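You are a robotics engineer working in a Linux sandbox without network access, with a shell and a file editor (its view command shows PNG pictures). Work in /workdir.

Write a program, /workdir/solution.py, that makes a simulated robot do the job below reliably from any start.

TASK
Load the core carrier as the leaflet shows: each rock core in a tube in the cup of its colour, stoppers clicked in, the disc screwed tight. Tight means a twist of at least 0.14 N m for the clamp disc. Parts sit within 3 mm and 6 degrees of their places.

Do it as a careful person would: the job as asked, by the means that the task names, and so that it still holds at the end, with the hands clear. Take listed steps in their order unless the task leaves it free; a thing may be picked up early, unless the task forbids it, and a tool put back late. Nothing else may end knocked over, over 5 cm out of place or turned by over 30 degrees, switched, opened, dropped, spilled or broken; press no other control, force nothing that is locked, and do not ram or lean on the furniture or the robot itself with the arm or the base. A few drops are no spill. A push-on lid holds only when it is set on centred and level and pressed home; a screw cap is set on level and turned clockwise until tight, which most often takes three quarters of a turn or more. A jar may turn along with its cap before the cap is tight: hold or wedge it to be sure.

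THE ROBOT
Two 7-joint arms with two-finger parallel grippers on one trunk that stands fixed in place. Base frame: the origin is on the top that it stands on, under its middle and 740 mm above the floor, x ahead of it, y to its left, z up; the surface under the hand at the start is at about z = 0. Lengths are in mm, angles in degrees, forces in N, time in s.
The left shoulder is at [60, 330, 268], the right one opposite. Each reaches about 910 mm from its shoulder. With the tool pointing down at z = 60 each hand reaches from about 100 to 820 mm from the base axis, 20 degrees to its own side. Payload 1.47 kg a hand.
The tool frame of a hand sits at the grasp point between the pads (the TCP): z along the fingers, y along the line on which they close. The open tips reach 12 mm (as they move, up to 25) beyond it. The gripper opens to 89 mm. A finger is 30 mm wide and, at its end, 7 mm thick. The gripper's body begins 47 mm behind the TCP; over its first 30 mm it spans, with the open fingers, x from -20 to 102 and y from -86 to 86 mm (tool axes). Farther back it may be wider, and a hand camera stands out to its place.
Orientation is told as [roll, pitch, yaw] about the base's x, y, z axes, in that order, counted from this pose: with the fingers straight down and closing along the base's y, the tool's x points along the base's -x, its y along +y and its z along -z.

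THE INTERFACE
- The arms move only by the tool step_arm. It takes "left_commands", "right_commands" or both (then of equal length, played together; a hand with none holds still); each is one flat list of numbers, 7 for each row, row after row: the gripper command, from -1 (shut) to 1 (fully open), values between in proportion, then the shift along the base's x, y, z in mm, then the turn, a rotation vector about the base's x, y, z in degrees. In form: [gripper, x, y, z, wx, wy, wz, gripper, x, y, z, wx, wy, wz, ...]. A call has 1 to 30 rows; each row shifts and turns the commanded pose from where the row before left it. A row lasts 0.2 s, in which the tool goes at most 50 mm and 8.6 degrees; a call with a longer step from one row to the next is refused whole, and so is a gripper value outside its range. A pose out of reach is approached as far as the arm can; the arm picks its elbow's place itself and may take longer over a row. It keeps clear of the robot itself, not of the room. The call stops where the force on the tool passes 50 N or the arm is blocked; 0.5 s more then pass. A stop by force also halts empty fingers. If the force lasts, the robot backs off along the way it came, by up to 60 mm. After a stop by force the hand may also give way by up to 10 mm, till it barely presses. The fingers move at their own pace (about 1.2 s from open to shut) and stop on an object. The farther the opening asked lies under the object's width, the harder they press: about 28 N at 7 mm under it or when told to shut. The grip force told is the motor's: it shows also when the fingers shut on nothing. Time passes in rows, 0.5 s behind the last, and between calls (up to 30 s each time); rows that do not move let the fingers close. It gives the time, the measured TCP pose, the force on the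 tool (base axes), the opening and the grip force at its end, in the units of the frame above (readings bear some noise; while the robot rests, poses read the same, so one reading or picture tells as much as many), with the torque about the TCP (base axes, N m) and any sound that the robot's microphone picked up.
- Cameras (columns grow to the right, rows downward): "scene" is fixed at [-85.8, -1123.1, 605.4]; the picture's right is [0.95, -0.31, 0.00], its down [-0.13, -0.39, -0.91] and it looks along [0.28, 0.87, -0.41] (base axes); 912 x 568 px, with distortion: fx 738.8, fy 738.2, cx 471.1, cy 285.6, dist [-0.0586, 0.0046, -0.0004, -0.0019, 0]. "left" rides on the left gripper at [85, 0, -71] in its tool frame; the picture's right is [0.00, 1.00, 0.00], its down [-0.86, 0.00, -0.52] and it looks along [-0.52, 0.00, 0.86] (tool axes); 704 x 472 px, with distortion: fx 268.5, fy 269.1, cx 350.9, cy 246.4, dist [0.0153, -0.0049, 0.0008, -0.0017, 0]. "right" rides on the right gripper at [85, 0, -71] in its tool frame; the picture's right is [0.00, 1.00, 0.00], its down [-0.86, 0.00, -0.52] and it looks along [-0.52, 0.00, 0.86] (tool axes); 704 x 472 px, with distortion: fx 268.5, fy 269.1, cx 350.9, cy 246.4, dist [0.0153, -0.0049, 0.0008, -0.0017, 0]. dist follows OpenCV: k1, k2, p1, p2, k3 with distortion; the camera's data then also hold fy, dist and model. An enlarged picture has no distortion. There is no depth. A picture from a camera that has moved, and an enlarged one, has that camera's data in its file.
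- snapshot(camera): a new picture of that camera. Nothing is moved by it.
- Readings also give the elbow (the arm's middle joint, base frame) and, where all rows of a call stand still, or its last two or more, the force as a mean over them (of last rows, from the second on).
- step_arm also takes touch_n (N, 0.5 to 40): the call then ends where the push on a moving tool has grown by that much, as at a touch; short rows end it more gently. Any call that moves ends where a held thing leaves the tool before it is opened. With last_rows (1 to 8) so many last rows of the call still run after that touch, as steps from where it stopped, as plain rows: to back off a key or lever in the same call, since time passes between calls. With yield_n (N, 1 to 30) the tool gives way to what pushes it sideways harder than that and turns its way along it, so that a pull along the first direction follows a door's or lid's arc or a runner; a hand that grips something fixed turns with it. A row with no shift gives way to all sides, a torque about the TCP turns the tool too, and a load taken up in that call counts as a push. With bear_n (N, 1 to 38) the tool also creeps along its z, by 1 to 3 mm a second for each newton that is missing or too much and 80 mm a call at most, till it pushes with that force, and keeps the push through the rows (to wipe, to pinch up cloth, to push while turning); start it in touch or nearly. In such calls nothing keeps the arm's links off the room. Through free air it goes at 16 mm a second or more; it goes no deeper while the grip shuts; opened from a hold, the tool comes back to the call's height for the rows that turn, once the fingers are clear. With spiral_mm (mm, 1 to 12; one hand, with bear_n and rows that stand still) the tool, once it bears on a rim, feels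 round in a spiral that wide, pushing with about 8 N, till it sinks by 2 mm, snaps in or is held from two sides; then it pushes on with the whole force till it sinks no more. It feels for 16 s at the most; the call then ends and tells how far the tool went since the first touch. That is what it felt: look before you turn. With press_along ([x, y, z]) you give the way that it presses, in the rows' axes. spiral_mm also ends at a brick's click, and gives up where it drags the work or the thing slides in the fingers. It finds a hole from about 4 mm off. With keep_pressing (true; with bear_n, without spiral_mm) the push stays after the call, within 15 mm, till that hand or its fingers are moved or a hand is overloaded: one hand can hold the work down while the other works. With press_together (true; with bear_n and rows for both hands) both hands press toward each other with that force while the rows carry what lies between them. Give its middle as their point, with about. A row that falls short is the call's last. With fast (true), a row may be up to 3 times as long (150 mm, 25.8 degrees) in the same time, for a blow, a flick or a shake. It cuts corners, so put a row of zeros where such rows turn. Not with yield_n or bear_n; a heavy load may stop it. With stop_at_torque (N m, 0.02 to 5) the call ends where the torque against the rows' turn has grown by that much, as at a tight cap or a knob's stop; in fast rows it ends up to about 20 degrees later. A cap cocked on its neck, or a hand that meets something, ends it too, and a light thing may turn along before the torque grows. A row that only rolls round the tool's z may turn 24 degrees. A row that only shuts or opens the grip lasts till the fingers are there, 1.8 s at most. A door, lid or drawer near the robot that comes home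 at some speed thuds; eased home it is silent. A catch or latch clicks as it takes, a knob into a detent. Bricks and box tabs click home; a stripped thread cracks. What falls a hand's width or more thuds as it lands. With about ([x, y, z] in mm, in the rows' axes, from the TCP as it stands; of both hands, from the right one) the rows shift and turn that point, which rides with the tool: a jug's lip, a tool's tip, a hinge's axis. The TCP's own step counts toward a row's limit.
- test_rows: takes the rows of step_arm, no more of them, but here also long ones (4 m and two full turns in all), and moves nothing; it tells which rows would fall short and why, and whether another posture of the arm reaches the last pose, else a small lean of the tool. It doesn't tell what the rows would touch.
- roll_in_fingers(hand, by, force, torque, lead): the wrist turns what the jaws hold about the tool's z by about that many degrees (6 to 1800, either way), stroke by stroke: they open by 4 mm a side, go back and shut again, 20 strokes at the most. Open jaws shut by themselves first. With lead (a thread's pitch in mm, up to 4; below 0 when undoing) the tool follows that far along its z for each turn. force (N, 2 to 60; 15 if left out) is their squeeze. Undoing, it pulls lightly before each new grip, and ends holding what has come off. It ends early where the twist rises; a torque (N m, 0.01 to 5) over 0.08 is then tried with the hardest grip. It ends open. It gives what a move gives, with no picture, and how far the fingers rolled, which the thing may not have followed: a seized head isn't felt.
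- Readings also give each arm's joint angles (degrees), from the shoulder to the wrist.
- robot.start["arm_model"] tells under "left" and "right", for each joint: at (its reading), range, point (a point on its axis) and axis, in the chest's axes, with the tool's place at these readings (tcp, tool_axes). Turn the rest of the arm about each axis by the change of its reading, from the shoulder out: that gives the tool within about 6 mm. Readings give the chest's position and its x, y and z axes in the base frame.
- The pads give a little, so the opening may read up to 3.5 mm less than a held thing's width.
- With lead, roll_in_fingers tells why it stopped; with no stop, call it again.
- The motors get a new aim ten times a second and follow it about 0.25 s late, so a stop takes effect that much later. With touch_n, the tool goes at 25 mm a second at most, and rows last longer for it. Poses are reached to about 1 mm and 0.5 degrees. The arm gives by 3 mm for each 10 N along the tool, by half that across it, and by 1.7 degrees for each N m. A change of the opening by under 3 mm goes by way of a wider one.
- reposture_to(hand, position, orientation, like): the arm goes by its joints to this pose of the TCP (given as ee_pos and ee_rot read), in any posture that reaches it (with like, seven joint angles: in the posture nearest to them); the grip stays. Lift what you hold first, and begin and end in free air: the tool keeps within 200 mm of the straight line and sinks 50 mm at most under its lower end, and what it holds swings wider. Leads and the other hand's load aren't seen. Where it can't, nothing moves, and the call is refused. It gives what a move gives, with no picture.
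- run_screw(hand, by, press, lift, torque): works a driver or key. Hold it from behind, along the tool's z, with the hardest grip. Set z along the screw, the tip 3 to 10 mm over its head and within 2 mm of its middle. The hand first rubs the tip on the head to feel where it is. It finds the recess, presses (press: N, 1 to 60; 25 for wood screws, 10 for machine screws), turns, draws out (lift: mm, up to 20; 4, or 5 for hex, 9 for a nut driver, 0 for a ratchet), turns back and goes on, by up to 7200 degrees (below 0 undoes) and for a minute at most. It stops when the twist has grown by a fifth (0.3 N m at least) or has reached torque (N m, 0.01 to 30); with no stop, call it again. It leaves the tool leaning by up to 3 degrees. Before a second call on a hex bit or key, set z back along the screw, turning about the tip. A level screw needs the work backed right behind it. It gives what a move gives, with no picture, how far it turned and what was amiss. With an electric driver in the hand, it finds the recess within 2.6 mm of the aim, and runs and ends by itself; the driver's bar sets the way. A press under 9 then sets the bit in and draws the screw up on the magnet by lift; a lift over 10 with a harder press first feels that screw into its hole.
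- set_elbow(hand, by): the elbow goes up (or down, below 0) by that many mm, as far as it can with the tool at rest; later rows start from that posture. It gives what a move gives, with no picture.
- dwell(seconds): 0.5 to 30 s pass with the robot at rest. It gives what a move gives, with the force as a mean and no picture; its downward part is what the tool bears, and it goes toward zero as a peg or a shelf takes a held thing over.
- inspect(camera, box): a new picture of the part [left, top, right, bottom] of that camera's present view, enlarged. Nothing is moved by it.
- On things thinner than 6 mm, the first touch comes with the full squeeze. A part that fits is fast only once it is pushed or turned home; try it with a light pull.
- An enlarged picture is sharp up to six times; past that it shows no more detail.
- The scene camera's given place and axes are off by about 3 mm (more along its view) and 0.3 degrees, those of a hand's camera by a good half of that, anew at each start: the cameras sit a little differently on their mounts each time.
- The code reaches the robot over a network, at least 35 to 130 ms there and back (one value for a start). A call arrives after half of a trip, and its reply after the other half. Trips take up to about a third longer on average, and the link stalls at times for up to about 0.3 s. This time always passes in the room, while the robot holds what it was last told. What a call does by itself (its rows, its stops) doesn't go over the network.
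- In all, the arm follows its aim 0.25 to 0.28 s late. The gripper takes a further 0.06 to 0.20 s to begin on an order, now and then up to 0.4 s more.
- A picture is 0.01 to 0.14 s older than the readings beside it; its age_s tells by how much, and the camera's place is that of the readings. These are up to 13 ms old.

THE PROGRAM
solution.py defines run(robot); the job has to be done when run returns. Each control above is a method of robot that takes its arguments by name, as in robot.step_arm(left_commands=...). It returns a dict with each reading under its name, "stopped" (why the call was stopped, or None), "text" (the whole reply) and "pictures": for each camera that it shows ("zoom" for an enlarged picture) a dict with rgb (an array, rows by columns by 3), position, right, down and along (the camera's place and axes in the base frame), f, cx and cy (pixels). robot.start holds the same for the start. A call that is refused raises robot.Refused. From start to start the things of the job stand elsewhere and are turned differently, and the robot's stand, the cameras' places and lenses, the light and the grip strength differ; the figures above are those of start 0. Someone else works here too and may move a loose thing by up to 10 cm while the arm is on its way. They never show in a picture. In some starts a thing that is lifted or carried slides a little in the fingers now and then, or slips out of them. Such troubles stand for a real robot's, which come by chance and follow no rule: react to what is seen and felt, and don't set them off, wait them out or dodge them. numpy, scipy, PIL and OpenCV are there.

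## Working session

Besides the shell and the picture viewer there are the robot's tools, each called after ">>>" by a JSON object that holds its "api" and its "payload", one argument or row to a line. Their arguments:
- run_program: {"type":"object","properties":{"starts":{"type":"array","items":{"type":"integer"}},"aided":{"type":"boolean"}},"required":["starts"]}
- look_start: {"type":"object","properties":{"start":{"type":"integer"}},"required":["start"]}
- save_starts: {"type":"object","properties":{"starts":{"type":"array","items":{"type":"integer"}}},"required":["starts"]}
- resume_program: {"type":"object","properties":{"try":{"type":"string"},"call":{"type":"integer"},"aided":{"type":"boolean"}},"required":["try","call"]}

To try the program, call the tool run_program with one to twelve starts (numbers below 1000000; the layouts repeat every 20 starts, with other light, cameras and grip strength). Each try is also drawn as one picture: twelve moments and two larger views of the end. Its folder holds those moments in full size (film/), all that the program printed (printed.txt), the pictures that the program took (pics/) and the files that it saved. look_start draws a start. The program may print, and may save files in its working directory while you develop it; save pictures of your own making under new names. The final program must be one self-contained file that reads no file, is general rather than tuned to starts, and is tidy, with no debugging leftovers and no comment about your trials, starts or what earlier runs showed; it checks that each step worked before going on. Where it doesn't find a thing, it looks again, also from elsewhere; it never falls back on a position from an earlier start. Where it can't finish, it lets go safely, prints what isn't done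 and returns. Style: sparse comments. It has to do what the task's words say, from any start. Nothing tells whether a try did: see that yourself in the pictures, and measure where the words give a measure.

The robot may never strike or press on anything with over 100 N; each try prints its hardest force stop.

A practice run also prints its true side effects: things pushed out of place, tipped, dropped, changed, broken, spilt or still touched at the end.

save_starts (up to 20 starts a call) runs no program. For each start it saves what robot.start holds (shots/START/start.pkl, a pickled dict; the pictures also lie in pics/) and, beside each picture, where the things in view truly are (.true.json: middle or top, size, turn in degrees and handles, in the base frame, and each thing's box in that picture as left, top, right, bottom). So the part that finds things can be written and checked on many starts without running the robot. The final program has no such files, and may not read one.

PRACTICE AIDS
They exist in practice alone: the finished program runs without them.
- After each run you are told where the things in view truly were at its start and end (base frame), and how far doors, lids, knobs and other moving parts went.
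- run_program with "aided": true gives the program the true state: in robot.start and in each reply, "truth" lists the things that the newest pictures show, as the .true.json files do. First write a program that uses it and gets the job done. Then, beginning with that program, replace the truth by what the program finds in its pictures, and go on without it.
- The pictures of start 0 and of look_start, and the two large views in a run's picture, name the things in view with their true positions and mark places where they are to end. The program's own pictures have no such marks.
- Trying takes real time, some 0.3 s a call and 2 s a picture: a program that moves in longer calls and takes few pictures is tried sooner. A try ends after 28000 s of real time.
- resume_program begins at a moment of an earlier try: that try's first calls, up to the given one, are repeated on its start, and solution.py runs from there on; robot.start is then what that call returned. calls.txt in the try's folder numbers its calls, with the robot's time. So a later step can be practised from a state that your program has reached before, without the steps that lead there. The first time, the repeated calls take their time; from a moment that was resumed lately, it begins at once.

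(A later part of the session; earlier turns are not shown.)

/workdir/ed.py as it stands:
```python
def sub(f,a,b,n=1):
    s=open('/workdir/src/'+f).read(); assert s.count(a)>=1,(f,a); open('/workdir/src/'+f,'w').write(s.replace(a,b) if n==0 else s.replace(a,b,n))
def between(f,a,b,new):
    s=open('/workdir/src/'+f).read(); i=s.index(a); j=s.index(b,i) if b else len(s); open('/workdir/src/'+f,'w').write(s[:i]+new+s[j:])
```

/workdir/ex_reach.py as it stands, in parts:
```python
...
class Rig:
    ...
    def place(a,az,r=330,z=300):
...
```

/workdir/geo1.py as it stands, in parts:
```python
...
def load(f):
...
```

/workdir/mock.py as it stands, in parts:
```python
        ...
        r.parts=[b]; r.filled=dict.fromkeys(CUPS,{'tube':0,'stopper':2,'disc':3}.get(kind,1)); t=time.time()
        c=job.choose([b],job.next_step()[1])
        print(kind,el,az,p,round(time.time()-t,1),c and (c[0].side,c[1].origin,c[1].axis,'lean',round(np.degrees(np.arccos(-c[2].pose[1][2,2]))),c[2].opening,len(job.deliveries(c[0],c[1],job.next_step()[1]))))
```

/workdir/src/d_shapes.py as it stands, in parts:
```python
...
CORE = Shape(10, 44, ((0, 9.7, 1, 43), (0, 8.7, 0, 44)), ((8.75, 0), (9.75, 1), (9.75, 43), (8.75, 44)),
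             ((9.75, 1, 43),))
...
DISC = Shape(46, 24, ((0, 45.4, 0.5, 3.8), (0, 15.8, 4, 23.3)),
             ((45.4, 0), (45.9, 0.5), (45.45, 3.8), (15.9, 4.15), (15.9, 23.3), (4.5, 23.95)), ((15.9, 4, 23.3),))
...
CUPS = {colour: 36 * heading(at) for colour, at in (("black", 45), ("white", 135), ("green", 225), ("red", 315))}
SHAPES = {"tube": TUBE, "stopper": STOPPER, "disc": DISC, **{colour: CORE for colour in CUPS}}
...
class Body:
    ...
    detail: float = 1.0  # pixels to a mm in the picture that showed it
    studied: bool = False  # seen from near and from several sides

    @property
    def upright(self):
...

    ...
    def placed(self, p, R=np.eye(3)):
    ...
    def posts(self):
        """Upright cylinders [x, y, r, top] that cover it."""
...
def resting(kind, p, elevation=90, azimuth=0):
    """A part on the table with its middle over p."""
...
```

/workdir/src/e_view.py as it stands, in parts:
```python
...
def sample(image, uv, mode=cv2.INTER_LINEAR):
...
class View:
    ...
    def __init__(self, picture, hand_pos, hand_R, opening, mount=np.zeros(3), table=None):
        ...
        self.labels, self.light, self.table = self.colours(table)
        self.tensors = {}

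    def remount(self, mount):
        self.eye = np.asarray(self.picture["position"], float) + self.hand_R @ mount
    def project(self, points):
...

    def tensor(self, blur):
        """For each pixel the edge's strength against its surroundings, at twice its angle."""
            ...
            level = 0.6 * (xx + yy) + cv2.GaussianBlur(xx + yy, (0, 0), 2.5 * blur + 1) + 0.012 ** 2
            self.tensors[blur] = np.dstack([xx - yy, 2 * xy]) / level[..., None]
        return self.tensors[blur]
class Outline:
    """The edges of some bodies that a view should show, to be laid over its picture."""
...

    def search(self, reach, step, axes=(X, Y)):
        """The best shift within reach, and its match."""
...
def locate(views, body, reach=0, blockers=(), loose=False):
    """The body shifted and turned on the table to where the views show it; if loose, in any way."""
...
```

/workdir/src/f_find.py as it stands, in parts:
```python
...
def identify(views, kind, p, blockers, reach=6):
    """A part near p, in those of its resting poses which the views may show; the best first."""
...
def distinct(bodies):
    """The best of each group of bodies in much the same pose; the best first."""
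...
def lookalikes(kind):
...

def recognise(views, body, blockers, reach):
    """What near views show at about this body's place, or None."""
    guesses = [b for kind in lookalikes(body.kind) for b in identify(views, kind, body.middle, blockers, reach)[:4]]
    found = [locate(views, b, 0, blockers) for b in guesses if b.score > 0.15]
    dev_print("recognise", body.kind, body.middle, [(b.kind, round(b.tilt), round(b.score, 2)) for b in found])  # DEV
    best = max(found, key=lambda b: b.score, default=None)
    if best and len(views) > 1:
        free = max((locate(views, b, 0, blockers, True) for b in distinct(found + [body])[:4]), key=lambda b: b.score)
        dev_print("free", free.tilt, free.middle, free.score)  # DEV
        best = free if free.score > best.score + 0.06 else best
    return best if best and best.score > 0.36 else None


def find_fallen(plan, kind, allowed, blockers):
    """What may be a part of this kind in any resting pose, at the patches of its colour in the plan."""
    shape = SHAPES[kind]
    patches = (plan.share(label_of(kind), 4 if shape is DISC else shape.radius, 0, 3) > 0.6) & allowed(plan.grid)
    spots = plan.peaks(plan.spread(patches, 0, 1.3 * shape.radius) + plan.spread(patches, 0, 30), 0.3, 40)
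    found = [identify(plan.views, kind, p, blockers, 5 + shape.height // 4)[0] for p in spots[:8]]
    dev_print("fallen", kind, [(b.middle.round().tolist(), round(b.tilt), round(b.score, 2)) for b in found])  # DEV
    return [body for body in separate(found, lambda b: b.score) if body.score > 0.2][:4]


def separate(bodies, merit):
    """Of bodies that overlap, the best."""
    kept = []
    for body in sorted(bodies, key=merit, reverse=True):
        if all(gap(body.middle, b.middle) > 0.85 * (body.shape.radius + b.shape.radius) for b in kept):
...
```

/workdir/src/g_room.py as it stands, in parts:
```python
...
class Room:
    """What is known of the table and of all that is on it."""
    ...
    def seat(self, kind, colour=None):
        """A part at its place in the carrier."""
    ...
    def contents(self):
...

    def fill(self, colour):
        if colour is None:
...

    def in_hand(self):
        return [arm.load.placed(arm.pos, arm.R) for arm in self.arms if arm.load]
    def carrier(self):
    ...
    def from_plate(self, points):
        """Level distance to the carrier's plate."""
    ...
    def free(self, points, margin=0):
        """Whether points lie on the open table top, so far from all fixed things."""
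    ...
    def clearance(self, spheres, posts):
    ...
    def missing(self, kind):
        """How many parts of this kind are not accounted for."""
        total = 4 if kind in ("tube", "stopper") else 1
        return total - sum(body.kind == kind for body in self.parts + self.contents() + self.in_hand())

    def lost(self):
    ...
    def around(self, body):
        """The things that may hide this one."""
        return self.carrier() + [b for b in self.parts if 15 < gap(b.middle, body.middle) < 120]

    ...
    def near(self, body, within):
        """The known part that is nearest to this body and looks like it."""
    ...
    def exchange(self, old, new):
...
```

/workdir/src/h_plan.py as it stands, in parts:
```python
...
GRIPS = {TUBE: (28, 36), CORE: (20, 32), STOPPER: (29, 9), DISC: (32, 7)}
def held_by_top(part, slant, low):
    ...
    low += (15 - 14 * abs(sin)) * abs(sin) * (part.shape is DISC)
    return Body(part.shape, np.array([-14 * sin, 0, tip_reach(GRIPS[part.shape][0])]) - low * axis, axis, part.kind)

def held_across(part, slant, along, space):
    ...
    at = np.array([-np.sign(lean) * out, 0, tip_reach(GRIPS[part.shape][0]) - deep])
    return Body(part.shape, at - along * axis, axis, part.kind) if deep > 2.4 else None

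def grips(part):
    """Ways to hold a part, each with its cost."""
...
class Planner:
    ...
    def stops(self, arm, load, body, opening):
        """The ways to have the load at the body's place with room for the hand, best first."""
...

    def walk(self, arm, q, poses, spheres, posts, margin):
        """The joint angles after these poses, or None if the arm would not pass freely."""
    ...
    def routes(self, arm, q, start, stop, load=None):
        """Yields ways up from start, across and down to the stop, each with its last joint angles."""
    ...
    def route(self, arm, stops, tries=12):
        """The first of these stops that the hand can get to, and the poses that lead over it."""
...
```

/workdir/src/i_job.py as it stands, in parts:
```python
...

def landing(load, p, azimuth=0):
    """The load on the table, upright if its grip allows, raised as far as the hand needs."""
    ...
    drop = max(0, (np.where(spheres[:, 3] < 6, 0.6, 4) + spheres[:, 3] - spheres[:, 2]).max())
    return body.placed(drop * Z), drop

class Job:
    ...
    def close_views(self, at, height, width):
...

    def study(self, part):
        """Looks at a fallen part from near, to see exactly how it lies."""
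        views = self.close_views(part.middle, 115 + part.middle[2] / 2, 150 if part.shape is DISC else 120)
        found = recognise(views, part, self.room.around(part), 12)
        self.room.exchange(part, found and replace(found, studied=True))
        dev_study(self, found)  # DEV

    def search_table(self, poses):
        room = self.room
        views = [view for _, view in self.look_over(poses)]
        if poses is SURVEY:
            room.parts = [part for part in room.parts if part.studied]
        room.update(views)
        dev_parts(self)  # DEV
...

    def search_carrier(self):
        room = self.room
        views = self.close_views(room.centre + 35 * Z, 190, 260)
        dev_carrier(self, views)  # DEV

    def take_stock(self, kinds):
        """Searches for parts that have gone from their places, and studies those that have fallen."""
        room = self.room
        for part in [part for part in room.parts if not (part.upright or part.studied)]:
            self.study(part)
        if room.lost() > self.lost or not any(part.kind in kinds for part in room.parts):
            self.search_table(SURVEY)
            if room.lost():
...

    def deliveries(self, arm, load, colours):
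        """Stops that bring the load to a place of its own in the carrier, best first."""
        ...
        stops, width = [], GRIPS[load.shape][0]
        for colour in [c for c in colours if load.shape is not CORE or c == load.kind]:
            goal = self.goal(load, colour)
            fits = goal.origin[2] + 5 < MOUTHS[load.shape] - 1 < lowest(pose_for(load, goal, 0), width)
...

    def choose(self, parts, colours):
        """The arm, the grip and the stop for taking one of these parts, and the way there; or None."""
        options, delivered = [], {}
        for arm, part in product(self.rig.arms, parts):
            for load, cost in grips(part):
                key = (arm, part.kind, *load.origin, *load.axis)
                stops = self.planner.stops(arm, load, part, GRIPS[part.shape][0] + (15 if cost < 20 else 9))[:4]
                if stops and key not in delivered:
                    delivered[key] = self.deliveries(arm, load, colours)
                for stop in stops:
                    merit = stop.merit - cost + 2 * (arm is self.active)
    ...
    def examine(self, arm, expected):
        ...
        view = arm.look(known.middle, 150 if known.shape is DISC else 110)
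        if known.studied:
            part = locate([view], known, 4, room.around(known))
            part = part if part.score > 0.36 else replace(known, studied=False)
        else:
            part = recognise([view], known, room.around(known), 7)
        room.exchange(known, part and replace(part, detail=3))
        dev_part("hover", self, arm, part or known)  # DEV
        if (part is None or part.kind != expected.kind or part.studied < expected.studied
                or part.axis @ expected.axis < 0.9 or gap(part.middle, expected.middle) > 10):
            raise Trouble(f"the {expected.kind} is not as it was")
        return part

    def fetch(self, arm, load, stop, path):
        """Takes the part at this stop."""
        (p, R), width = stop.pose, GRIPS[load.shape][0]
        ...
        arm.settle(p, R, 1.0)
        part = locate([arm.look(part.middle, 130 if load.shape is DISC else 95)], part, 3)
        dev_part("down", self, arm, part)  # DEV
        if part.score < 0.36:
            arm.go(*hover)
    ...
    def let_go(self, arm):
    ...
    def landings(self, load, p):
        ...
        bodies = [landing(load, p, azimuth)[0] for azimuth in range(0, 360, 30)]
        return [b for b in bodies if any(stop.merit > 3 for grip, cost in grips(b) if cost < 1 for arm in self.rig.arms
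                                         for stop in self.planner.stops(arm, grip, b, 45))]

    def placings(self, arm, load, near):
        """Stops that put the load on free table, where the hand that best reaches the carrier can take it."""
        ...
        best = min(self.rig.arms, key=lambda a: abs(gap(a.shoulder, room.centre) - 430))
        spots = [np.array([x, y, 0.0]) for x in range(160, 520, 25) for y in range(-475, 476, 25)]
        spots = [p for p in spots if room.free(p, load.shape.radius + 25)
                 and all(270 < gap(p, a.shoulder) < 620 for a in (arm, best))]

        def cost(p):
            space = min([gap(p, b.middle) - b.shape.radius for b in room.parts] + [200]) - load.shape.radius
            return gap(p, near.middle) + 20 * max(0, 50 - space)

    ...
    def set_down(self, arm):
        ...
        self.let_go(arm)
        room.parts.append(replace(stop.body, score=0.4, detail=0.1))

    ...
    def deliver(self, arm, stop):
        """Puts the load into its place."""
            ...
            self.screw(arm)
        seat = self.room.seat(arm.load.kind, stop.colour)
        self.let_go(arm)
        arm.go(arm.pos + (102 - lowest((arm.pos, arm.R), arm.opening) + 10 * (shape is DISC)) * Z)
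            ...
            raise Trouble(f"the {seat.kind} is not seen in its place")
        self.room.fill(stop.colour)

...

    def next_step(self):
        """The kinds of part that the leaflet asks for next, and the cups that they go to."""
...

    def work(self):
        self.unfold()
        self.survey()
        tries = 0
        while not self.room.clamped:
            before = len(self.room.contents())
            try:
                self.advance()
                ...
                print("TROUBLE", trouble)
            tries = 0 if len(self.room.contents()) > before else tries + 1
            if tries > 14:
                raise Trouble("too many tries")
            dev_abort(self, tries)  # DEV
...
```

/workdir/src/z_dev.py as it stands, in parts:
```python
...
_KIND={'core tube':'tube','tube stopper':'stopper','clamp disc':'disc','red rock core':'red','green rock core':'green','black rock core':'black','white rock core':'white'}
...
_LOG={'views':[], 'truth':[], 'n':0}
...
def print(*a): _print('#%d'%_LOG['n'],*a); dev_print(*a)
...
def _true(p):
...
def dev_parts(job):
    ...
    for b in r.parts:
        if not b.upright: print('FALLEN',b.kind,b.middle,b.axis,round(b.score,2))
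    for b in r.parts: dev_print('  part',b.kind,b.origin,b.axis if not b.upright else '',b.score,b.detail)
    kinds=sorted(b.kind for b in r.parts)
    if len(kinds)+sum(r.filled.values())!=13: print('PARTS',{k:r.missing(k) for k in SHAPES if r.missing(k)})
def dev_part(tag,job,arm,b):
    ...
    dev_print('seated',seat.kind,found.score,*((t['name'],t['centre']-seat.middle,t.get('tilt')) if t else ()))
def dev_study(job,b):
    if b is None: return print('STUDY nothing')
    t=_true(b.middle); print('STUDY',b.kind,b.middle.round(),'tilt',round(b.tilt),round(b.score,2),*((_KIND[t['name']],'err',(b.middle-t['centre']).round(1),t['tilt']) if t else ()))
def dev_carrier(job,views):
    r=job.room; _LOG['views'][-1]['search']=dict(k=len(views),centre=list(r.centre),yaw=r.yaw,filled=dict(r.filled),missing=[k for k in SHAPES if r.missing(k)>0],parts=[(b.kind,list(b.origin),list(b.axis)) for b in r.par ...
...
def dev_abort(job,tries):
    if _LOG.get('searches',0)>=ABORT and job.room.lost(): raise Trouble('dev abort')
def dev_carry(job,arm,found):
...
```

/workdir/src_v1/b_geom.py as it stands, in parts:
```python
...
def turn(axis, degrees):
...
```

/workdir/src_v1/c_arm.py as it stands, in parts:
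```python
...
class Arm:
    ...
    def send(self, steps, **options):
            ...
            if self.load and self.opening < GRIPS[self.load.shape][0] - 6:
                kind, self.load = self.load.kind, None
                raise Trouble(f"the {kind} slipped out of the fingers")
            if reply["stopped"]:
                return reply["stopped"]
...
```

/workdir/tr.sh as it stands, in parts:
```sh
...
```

```bash
cd /workdir && cat >> t12.py <<'E'
print()
b=resting('tube',np.array([160.,1,0]),0,120); r.parts.append(b); P=job.planner
for g,cost in grips(b):
    if cost>2: continue
    for arm in job.rig.arms:
        for s in P.stops(arm,g,b,43):
            up=arm.upright_posture(*s.pose); rs=list(islice(P.routes(arm,arm.joints,(arm.pos,arm.R),s),1))
            pl=list(islice(job.placings(arm,g,b),6))
            on=rs and [len(list(islice(P.routes(arm,rs[0][1],s.pose,goal,g),1))) for goal in pl]
            print(arm.side,g.axis,s.pose[0].round(),None if up is None else up.round(),rs and rs[0][1].round(),on,[x.pose[0].round().tolist() for x in pl[::2]])
print(job.rig.arms[1].limits.T)
E
python t12.py | sed 's/np.float64//g' | tail -9
```

```text
300 [('left', 2, (0.82), (1.6), 0), ('right', 2, (0.82), (-1.5), 0), ('left', 2, (-0.82), (-3.0), (13.8)), ('right', 2, (-0.82), (0.4), (13.8))]
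330 [('left', 2, (0.82), (1.8), 0), ('right', 2, (0.82), (1.5), 0), ('left', 2, (-0.82), (-0.6), (13.8)), ('right', 2, (-0.82), (1.6), (13.8))]

right [-0.64  0.   -0.77] [151.  16.  30.] [ 90.  33.   0. 113. -23.  80. 163.] [] [] [[174.0, 167.0, 46.0], [296.0, 114.0, 46.0], [321.0, 114.0, 46.0]]
right [-0.71  0.   -0.71] [152.  15.  30.] [ 89.  29.   0. 118. -22.  75. 163.] [] [] [[174.0, 167.0, 45.0], [297.0, 113.0, 45.0], [322.0, 113.0, 45.0]]
right [ 0.77  0.   -0.64] [152.  14.  31.] [ 87.  25.   0. 122. -22.  70. -18.] [] [] [[160.0, 158.0, 44.0], [268.0, 125.0, 44.0], [294.0, 121.0, 44.0]]
right [-0.77  0.   -0.64] [152.  14.  31.] [ 87.  25.   0. 122. -22.  70. 162.] [] [] [[175.0, 166.0, 47.0], [297.0, 113.0, 47.0], [322.0, 113.0, 47.0]]
[[-175. -116. -175.   -3. -175.  -95. -175.]
 [ 175.  118.  175.  181.  175.  178.  175.]]
```

```bash
cd /workdir && python - <<'E'
from vt import *
J=metas('runs/015_start66'); i=next(i for i,e in enumerate(J) if 'search' in e); s=J[i]['search']; print(s['k'],s['missing'],[t for t in J[i]['truth'] if 'white' in t['name']])
V=[mkview(e) for e in J[i-s['k']+1:i+1]]
sheet([bgr(v) for v in V]+[PAL[v.labels] for v in V],3,w=620)
E
./tr.sh runs/015_start66 | grep -E 'fallen|recognise' | sed -n 7,14p | cut -c1-260
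```

```text
3 ['white'] [{'name': 'white rock core', 'centre': [329.0, 65.0, 45.0], 'size': [20.0, 20.0, 44.0], 'yaw': -165.0, 'tilt': 17, 'foot_top_z': [20.0, 70.0]}]
#279 recognise white [376.38  92.38   9.75] [('tube', 90, 0.11), ('tube', 90, 0.11), ('tube', 0, 0.1), ('white', 90, 0.17), ('white', 90, 0.15), ('white', 0, 0.12)]
#295 recognise white [283.88  -3.88   9.75] [('tube', 90, 0.12), ('tube', 90, 0.13), ('white', 90, 0.14), ('white', 90, 0.2), ('white', 0, 0.08)]
#298 recognise white [ -40.12 -357.31    9.75] []
#301 recognise white [-35.23 342.54   9.75] []
#367 fallen white [([12.0, 83.0, 10.0], 90, 0.35), ([358.0, -6.0, 10.0], 90, 0.32), ([283.0, -6.0, 10.0], 90, 0.35), ([300.0, -6.0, 10.0], 90, 0.34), ([636.0, -651.0, 10.0], 90, 0.25), ([516.0, 197.0,
#385 recognise white [513.58 248.5    9.75] [('tube', 90, 0.08), ('tube', 90, 0.09), ('white', 90, 0.17)]
#400 recognise white [282.58  -6.35   9.75] [('tube', 90, 0.11), ('tube', 90, 0.12), ('white', 90, 0.2), ('white', 90, 0.14), ('white', 0, 0.1)]
#415 recognise white [12.38 82.69  9.75] []
```

View /workdir/pics/z.png

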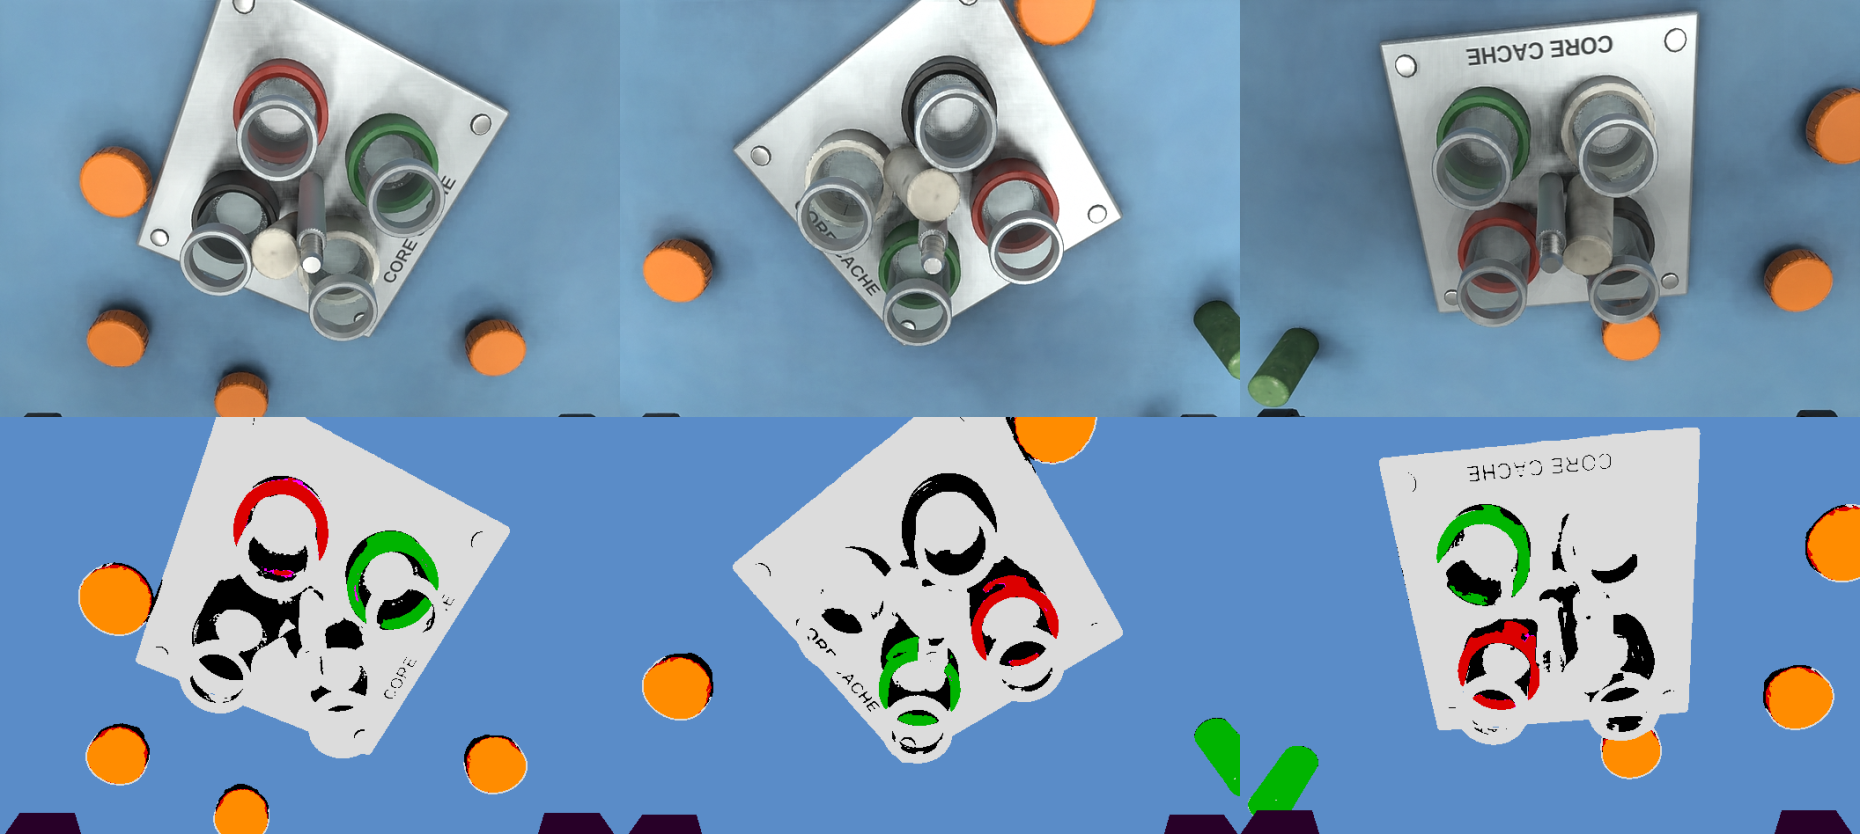

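```bash
cd /workdir && python - <<'E'
from ed import *
sub('e_view.py','''        self.tensors = {}

''','''        self.tensors, self.unknown = {}, np.ones(self.size[::-1], np.float32)

''')
sub('e_view.py','''    def tensor(self, blur):''','''    def without_edges(self, bodies):
        """The same view, blind to the edges of these bodies."""
        view = copy.copy(self)
        view.tensors, view.unknown = {}, self.unknown.copy()
        for body in bodies:
            outline = Outline(self, [body], bodies)
            for u, v in self.project(outline.points):
                cv2.circle(view.unknown, (round(u), round(v)), max(2, round(0.8 * outline.scale)), 0.25, -1)
        return view

    def tensor(self, blur):''')
sub('e_view.py','np.dstack([xx - yy, 2 * xy]) / level[..., None]','np.dstack([xx - yy, 2 * xy]) * (self.unknown / level)[..., None]')
sub('e_view.py','''    def search(self, reach, step''','''    def match_all(self, middle, places, coarse=1.2):
        """The match, roughly, with the middle of the bodies at each of these picture places."""
        shrink = min(1, 1 / (coarse * self.scale))
        edges = cv2.resize(self.view.tensor(0.8 * self.scale), None, fx=shrink, fy=shrink, interpolation=cv2.INTER_AREA)
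        offsets = ((self.view.project(self.points) - self.view.project(middle)) * shrink).round().astype(int)
        half = np.abs(offsets).max(initial=1)
        kernel = np.zeros((2 * half + 1, 2 * half + 1, 2), np.float32)
        np.add.at(kernel, tuple((offsets + half).T[::-1]), self.normals / max(len(offsets), 12))
        match = sum(cv2.filter2D(edges[..., i], -1, kernel[..., i], borderType=cv2.BORDER_CONSTANT) for i in (0, 1))
        return sample(cv2.dilate(match, np.ones((2, 2))), (places + 0.5) * shrink)

    def search(self, reach, step''')
sub('f_find.py','''def find_fallen(plan''','''def find_astray(views, kind, centre, reach, heights, known):
    """The best fit of a part in any pose round centre, e.g. leaning on others."""
    shape, found = SHAPES[kind], []
    views = [view.without_edges(known) for view in views]
    a = np.arange(-reach, reach + 1, 2.0)
    axes = [turn(Z, azimuth) @ turn(Y, tilt) @ Z for tilt in range(0, 91 if shape is CORE else 181, 15)
            for azimuth in np.linspace(0, 360, round(24 * np.sin(np.radians(tilt))) or 1, endpoint=False)]
    for z in heights:
        middle = at_height(centre, z)
        grid = middle + np.stack(np.meshgrid(a, a, np.arange(-12, 13, 3.0)), -1).reshape(len(a), -1, 3)
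        places = [view.project(grid) for view in views]
        for axis in axes:
            body = Body(shape, middle - axis * shape.height / 2, axis, kind)
            match = np.mean([Outline(view, [body]).match_all(middle, uv) for view, uv in zip(views, places)], axis=0)
            body = replace(body.placed(grid.reshape(-1, 3)[match.argmax()] - middle), score=match.max())
            found += [body] if body.edges(body.middle, 5)[0][:, 2].min() > -4 else []
    found = [locate(views, body, 0, known, True) for body in distinct(found)[:12]]
    dev_print("astray", kind, [(b.middle.round().tolist(), round(b.tilt), round(b.score, 2)) for b in distinct(found)[:5]])  # DEV
    return max(found, key=lambda b: b.score, default=None)


def find_fallen(plan''')
E
cat > t13.py <<'E'
from vt import *
import vt
vt.dev_print=lambda *a:print(*[str(x).replace('np.float64','') for x in a])
ims=[]
for d in sys.argv[1:]:
  J=metas(d)
  for i,e in enumerate(J):
    if 'search' not in e: continue
    s=e['search']; V=[mkview(x) for x in J[i-s['k']+1:i+1]]; r=Room([]); r.centre=np.array(s['centre']); r.yaw=s['yaw']; r.filled=s['filled']
    r.parts=[Body(SHAPES[k],np.array(o),np.array(a),k) for k,o,a in s['parts']]
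    for kind in s['missing']:
        known=r.carrier()+[b for b in r.parts if gap(b.middle,r.centre)<140]
        print(d,e['n'],kind,[(t['centre'],t['tilt']) for t in e['truth'] if KIND.get(t['name'])==kind and min([99]+[np.linalg.norm(t['centre']-b.middle) for b in known if b.kind==kind])>3 and gap(t['centre'],r.centre)<130])
        t=time.time(); b=find_astray(V,kind,r.centre,76,(18,44,70,96)[:3+(kind=='disc')],known); print(round(time.time()-t))
        ims+=[draw(v,[b],blockers=known) for v in V[:3]]
sheet(ims[-9:],3,w=620)
E
python t13.py runs/015_start66 runs/014_start65
```

```text
runs/015_start66 318 white [([329.0, 65.0, 45.0], 17)]
astray white [([329.0, 64.0, 44.0], 14, 0.35), ([350.0, 74.0, 34.0], 8, 0.22), ([364.0, 22.0, 51.0], 87, 0.19), ([348.0, 85.0, 29.0], 29, 0.15), ([363.0, 27.0, 60.0], 91, 0.15)]
7
runs/014_start65 155 tube [([321.0, 46.0, 14.0], 90)]
astray tube [([351.0, -61.0, 29.0], 157, 0.2), ([350.0, -40.0, 33.0], 155, 0.17), ([350.0, -41.0, 31.0], 25, 0.16), ([350.0, -58.0, 40.0], 25, 0.15), ([354.0, -43.0, 76.0], 167, 0.15)]
12
```

```bash
cd /workdir && python - <<'E'
from ed import *
sub('d_shapes.py','''    studied: bool = False  # seen from near and from several sides
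''','''    studied: bool = False  # seen from near and from several sides
    core: str = ""  # the colour of the core inside a tube
''')
sub('h_plan.py','''    return Body(part.shape, np.array([-14 * sin, 0, tip_reach(GRIPS[part.shape][0])]) - low * axis, axis, part.kind)''','''    return replace(part, origin=np.array([-14 * sin, 0, tip_reach(GRIPS[part.shape][0])]) - low * axis, axis=axis)''')
sub('h_plan.py','''Body(part.shape, at - along * axis, axis, part.kind) if''','''replace(part, origin=at - along * axis, axis=axis) if''')
sub('h_plan.py','''    def walk(self''','''    def roomy(self, arm, stop):
        """Whether the whole arm has ample room at this stop."""
        q = arm.upright_posture(*stop.pose) if stop.merit > 5 else None
        return q is not None and self.room.clearance(arm.link_spheres(q)[1:], self.room.posts()) > 30

    def walk(self''')
between('f_find.py','def recognise','def find_astray','''def recognise(views, body, blockers, reach):
    """The part on the table that near views show best at about this body's place."""
    guesses = [b for kind in lookalikes(body.kind) for b in identify(views, kind, body.middle, blockers, reach)[:4]]
    found = [locate(views, b, 0, blockers) for b in guesses if b.score > 0.15]
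    dev_print("recognise", body.kind, body.middle, [(b.kind, round(b.tilt), round(b.score, 2)) for b in found])  # DEV
    return max(found, key=lambda b: b.score, default=replace(body, score=0.0))


def scrutinise(views, body, known):
    """The same for views from several sides, which also tell a part that leans or lies on others."""
    blind = [view.without_edges(known) for view in views]
    flat = recognise(blind, body, known, 12)
    if len(views) < 2:
        return flat
    best = max((locate(blind, b, 0, known, True) for b in (flat, body)), key=lambda b: b.score)
    if best.score < 0.45:
        best = max(best, find_astray(views, body, 24, [body.middle[2]], known), key=lambda b: b.score)
    dev_print("free", best.tilt, best.middle, best.score)  # DEV
    alike = best.axis @ flat.axis > 0.998 and np.linalg.norm(best.middle - flat.middle) < 2.5
    return flat if alike or flat.score > best.score - 0.03 else best


def convincing(body):
    return body.score > (0.28 if body.studied else 0.36)


''')
between('f_find.py','def find_astray','    views = [view.without_edges','''def find_astray(views, part, reach, heights, known):
    """The best fit of a part in any pose round its place, e.g. leaning on others."""
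    shape, found = part.shape, []
''')
sub('f_find.py','middle = at_height(centre, z)','middle = at_height(part.middle, z)')
sub('f_find.py','body = Body(shape, middle - axis * shape.height / 2, axis, kind)','body = replace(part, origin=middle - axis * shape.height / 2, axis=axis)')
sub('f_find.py','dev_print("astray", kind,','dev_print("astray", part.kind,')
sub('f_find.py','''    return max(found, key=lambda b: b.score, default=None)


def find_fallen''','''    return max(found, key=lambda b: b.score, default=replace(part, score=0.0))


def find_fallen''')
between('g_room.py','    def fill(self','    def in_hand','''    def fill(self, colour, part):
        if colour is None:
            self.clamped = True
        else:
            self.filled[colour] += 1 + bool(part.core)

    def open_seats(self, kind):
        """The colours of the cups that this kind of part would go to next."""
        if kind == "disc":
            return [None] * (min(self.filled.values()) == 3)
        return [colour for colour, count in self.filled.items() if ("tube", colour, "stopper", "")[count] == kind]

    def strays(self):
        """The parts that lie loose on the carrier."""
        return [part for part in self.parts if self.from_plate(part.middle[None])[0] < -4]

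''')
sub('g_room.py','sum(body.kind == kind for body in','sum(kind in (body.kind, body.core) for body in')
sub('g_room.py','''        return self.carrier() + [b for b in self.parts if 15 < gap(b.middle, body.middle) < 120]''','''        carrier = [b for b in self.carrier() if gap(self.centre, body.middle) < 200]
        return carrier + [b for b in self.parts if b is not body and 15 < gap(b.middle, body.middle) < 120]''')
sub('c_arm.py','''                kind, self.load = self.load.kind, None
''','''                kind, self.load = self.load.kind, None
                self.set_opening(45)
''')
f='i_job.py'
sub(f,'''    return body.placed(drop * Z), drop''','''    return replace(body.placed(drop * Z), core=load.core), drop''')
between(f,'    def study(self','    def search_table','''    def study(self, part):
        """Looks at a fallen part from near, to see exactly how it lies."""
        room = self.room
        views = self.close_views(part.middle, 115 + part.middle[2] / 2, 150 if part.shape is DISC else 120)
        found = replace(scrutinise(views, part, room.around(part)), studied=True)
        room.exchange(part, found if convincing(found) else None)
        dev_study(self, found)  # DEV
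        for colour in room.open_seats(found.kind):
            if convincing(found) and at_seat(found, room.seat(found.kind, colour)):
                room.exchange(found, None)
                room.fill(colour, found)

''')
between(f,'    def search_carrier','    def take_stock','''    def search_carrier(self):
        room = self.room
        views = self.close_views(room.centre + 35 * Z, 190, 260)
        dev_carrier(self, views)  # DEV
        for kind in SHAPES:
            if room.missing(kind) > 0 and len(views) > 1:
                known = room.carrier() + [b for b in room.parts if gap(b.middle, room.centre) < 140]
                suspect = find_astray(views, resting(kind, room.centre), 76, (18, 44, 70, 96), known)
                if suspect.score > 0.2:
                    self.study(suspect)

''')
sub(f,'''        for part in [part for part in room.parts if not (part.upright or part.studied)]:
''','''        for part in [part for part in room.parts if not part.studied and (part.tilt > 5 or part in room.strays())]:
''')
sub(f,'''def landing(load''','''def at_seat(part, seat):
    return part.tilt < 5 and gap(part.origin, seat.origin) < 3 and abs(part.origin[2] - seat.origin[2]) < 1.5


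def landing(load''')
sub(f,'''        for colour in [c for c in colours if load.shape is not CORE or c == load.kind]:
''','''        taken = [part.core for part in self.room.parts if part.core != load.core]
        for colour in [c for c in colours if c not in taken and (load.core or c) == c]:
''')
between(f,'    def choose(self','        options, delivered','''    def choose(self, parts, onward_to):
        """The arm, the grip and the stop for taking one of these parts, and the way there; or None."""
''')
sub(f,'''key = (arm, part.kind, *load.origin, *load.axis)''','''key = (arm, part.kind, part.core, *load.origin, *load.axis)''')
sub(f,'''self.deliveries(arm, load, colours)
                for stop in stops:''','''self.deliveries(arm, load) if to_carrier else []
                for stop in stops:''')
sub(f,'onward_to','to_carrier')
sub(f,'def deliveries(self, arm, load, colours):','def deliveries(self, arm, load):')
sub(f,'[c for c in colours if c not in taken','[c for c in self.room.open_seats(load.kind) if c not in taken')
between(f,'''        if known.studied:
            part = locate''','    def fetch','''        if known.studied:
            part = locate([view], known, 4, room.around(known))
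        else:
            part = recognise([view], known, room.around(known), 7)
        dev_part("hover", self, arm, part)  # DEV
        if not convincing(part):
            self.study(known)
            raise Trouble(f"the {expected.kind} is not as it was")
        room.exchange(known, replace(part, detail=3))
        if part.kind != expected.kind or part.axis @ expected.axis < 0.9 or gap(part.middle, expected.middle) > 10:
            raise Trouble(f"the {expected.kind} is not as it was")
        return part

''')
sub(f,'''        part = locate([arm.look(part.middle, 130 if load.shape is DISC else 95)], part, 3)
''','''        part = locate([arm.look(part.middle, 130 if load.shape is DISC else 95)], part, 3, self.room.around(part))
''')
sub(f,'if part.score < 0.36:','if not convincing(part):')
sub(f,'''        return [b for b in bodies if any(stop.merit > 3 for grip, cost in grips(b) if cost < 1 for arm in self.rig.arms
                                         for stop in self.planner.stops(arm, grip, b, 45))]
''','''        return [b for b in bodies if any(self.planner.roomy(arm, stop) for grip, cost in grips(b) if cost < 1
                                         for arm in self.rig.arms for stop in self.planner.stops(arm, grip, b, 45))]
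''')
sub(f,'''        spots = [np.array([x, y, 0.0]) for x in range(160, 520, 25) for y in range(-475, 476, 25)]
        spots = [p for p in spots if room.free(p, load.shape.radius + 25)
                 and all(270 < gap(p, a.shoulder) < 620 for a in (arm, best))]
''','''        spots = np.array([(x, y, 0.0) for x in range(160, 520, 25) for y in range(-475, 476, 25)])
        spots = [p for p in spots[room.free(spots, load.shape.radius + 25)]
                 if all(270 < gap(p, a.shoulder) < 620 for a in (arm, best))]
''')
sub(f,'''            return gap(p, near.middle) + 20 * max(0, 50 - space)''','''            return gap(p, near.middle) + 20 * max(0, 50 - space) + 2 * max(0, 230 - p[0])''')
sub(f,'''replace(stop.body, score=0.4, detail=0.1))''','''replace(stop.body, score=0.4, detail=0.1, studied=bool(load.core)))''')
sub(f,'''        seat = self.room.seat(arm.load.kind, stop.colour)
        self.let_go(arm)''','''        load, seat = arm.load, self.room.seat(arm.load.kind, stop.colour)
        self.let_go(arm)''')
sub(f,'self.room.fill(stop.colour)','self.room.fill(stop.colour, load)')
between(f,'    def next_step','    def work','''    def due(self):
        """The kinds of part that the leaflet asks for next."""
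        stage = min(self.room.filled.values())
        return (["tube"], [c for c, count in self.room.filled.items() if count == 1], ["stopper"], ["disc"])[stage]

    def make_way(self, parts):
        """The choice for taking away a part that stands in the way of these, from the table or out of its cup."""
        room = self.room
        choice = self.choose([b for b in room.parts if any(0 < gap(b.middle, p.middle) < 90 for p in parts)], False)
        if choice or not room.strays():
            return choice
        stray = room.strays()[0]
        for colour in sorted(CUPS, key=lambda colour: gap(room.seat("tube", colour).middle, stray.middle))[:3]:
            tube = replace(room.seat("tube", colour), studied=True, core=colour * (room.filled[colour] == 2))
            choice = room.filled[colour] in (1, 2) and self.choose([tube], False)
            if choice:
                room.filled[colour], stray.studied = 0, False
                room.parts.append(tube)
                return choice
        return None

    def pick_up(self):
        """Takes a part that has strayed onto the carrier, or else one that is due."""
        strays = self.room.strays()
        parts = strays or [part for part in self.room.parts if part.kind in self.due()]
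        if not parts:
            raise Trouble(f"no {self.due()[0]} is to be seen")
        choice = self.choose(parts, all(part.kind in self.due() for part in parts)) or self.make_way(parts)
        if choice is None:
            raise Trouble(f"no hand gets at the {parts[0].kind}")
        self.fetch(*choice)
        self.attempts = 0

    def advance(self):
        if self.active is None or self.active.load is None:
            self.take_stock()
            if self.room.clamped:
                return
            self.pick_up()
        arm = self.active
        self.attempts += 1
        wanted = arm.load.kind in self.due() and self.attempts < 4 and not self.room.strays()
        found = wanted and self.planner.route(arm, self.deliveries(arm, arm.load))
        if found:
            dev_carry(self, arm, found)  # DEV
            arm.follow(found[1])
            self.deliver(arm, found[0])
        else:
            self.set_down(arm)

''')
sub(f,'def take_stock(self, kinds):','def take_stock(self):')
sub(f,'not any(part.kind in kinds for part in room.parts)','not any(part.kind in self.due() for part in room.parts)')
sub(f,'''            before = len(self.room.contents())
''','')
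sub(f,'''            tries = 0 if len(self.room.contents()) > before else tries + 1
            if tries > 14:
''','''            done = len(self.room.contents())
            tries, most = (0, done) if done > most else (tries + 1, most)
            if tries > 18:
''')
sub(f,'        tries = 0\n','        tries = most = 0\n')
between('z_dev.py','def dev_study','def dev_carrier','''def dev_study(job,b):
    if not convincing(b): return dev_print('STUDY nothing',b.score)
    t=_true(b.middle); print('STUDY',b.kind,b.middle.round(),'tilt',round(b.tilt),round(b.score,2),*((_KIND[t['name']],'err',(b.middle-t['centre']).round(1),t['tilt']) if t else ()))
''')
sub('z_dev.py',"if _LOG.get('searches',0)>=ABORT and job.room.lost(): raise Trouble('dev abort')","_LOG['stuck']=_LOG.get('stuck',0)+1 if job.lost else 0\n    if _LOG['stuck']>=ABORT: raise Trouble('dev abort')")
sub('z_dev.py',"if not b.upright: print('FALLEN'","if not b.upright: dev_print('FALLEN'")
sub('z_dev.py',"!=13: print('PARTS'","!=13: dev_print('PARTS'")
s=open('mock.py').read().replace("job.choose([b],job.next_step()[1])","job.choose([b],True)").replace("job.deliveries(c[0],c[1],job.next_step()[1])","job.deliveries(c[0],c[1])")
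s+='''
    r.filled={'black':2,'white':1,'green':1,'red':1}; ax=unit(np.array([.28,-.08,.96])); b=Body(CORE,np.array([329,-35,45.])-22*ax,ax,'white',studied=True); r.parts=[b]
    print(job.choose([b],True)); c=job.make_way([b]); print(c[0].side,c[1],c[2].pose[0],r.filled,r.missing('black'),r.missing('tube'),job.due(),len(r.strays()))
'''
open('mock.py','w').write(s)
s=open('t13.py').read().replace("find_astray(V,kind,r.centre,76,(18,44,70,96)[:3+(kind=='disc')],known)","find_astray(V,resting(kind,r.centre),76,(18,44,70,96),known)"); open('t13.py','w').write(s)
E
python mock.py | cut -c1-330 | tail -14; python t13.py runs/015_start66; sed -i 's/^DROP=.*/DROP=(0.3,0.35,0.45,0.8); DROP_AT=(10,100); SEED=1; ABORT=2/' src/z_dev.py; ./build.sh
```

```text
tube 0 30 (300, 150) 0.3 ('left', array([20.16,  0.  , 43.54]), array([-0.71,  0.  , -0.71]), 'lean', 45, 43, 0)
tube -90 0 (300, 150) 1.5 ('right', array([27.85,  0.  , -6.5 ]), array([-0.82,  0.  ,  0.57]), 'lean', 55, 43, 0)
red 0 0 (325, 19) 0.1 None
tube 0 0 (325, 23) 0.3 ('left', array([-21.95,   0.  ,  31.32]), array([ 0.94,  0.  , -0.34]), 'lean', 20, 37, 0)
stopper 0 0 (325, 24) 0.1 None
stopper 32 40 (300, 150) 0.2 ('left', array([-5.94,  0.  , 31.41]), array([ 0.42,  0.  , -0.91]), 'lean', 33, 44, 0)
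stopper -90 0 (300, 150) 1.4 ('left', array([-0.99,  0.  , 15.47]), array([-0.82,  0.  ,  0.57]), 'lean', 55, 44, 0)
disc 90 0 (300, -250) 0.3 ('right', array([-0.  ,  0.  , 31.69]), array([ 0.,  0., -1.]), 'lean', 0, 47, 23)
disc 70 0 (300, -250) 0.3 ('right', array([-0.  ,  0.  , 31.69]), array([ 0.,  0., -1.]), 'lean', 20, 47, 23)
disc -90 0 (300, -250) 0.0 None
red 0 90 (245, -50) 0.1 None
red 0 0 (325, 0) 0.1 None
None
right Body(shape=Shape(radius=14, height=58, solids=((0, 12.4, 0, 1), (0, 13.6, 1, 3.2), (10.6, 13.8, 50.3, 56.2), (12.2, 13.8, 56.2, 57.3)), rings=((12.5, 0), (13.7, 1), (13.85, 3.2), (13.9, 50.3), (13.95, 57.3), (12.1, 57.8), (10.55, 56.2), (10.55, 50.2)), walls=((13.9, 3, 57),)), origin=array([-0.,  0., 61.]), axis=array([ 0.
runs/015_start66 318 white [([329.0, 65.0, 45.0], 17)]
astray white [([329.0, 64.0, 44.0], 14, 0.35), ([350.0, 74.0, 34.0], 8, 0.22), ([364.0, 22.0, 51.0], 87, 0.19), ([373.0, 90.0, 101.0], 28, 0.18), ([363.0, 27.0, 60.0], 91, 0.15)]
9
1792 solution.py
```

```bash
cd /workdir && ls && wc -l src/*.py && cat build.sh tr.sh ed.py
```

```text
all_truth.txt
best_dev_1.py
build.sh
col1.py
ed.py
ex_data.py
ex_reach.py
exlib.py
geo1.py
kin1.py
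maps.py
mock.py
pics
runs
shots
solution.py
src
src_v1
start0
t0.py
t1.py
t10.py
t11.py
t12.py
t13.py
t2.py
t3.py
t4.py
t5.py
t6.py
t7.py
t8.py
t9.py
tr.sh
vt.py
   13 src/a_head.py
   97 src/b_geom.py
  206 src/c_arm.py
  140 src/d_shapes.py
  244 src/e_view.py
  231 src/f_find.py
  119 src/g_room.py
  159 src/h_plan.py
  515 src/i_job.py
   68 src/z_dev.py
 1792 total
#!/bin/bash
# ./build.sh [final]
cd /workdir
if [ "$1" = final ]; then cat src/[a-y]_*.py | grep -v '# DEV$' > solution.py; else cat src/[a-z]_*.py > solution.py; fi
python -c "import ast;ast.parse(open('solution.py').read())" && wc -l solution.py
#!/bin/bash
# tr.sh dir [from to] : trace
if [ -z "$2" ]; then grep -v '^#[0-9]*     \.' $1/trace.txt | grep -v '  part' | cut -c1-200; else awk -F'[# ]' -v a=$2 -v b=$3 '$2>=a && $2<=b' $1/trace.txt | cut -c1-${4:-220}; fi
def sub(f,a,b,n=1):
    s=open('/workdir/src/'+f).read(); assert s.count(a)>=1,(f,a); open('/workdir/src/'+f,'w').write(s.replace(a,b) if n==0 else s.replace(a,b,n))
def between(f,a,b,new):
    s=open('/workdir/src/'+f).read(); i=s.index(a); j=s.index(b,i) if b else len(s); open('/workdir/src/'+f,'w').write(s[:i]+new+s[j:])
```

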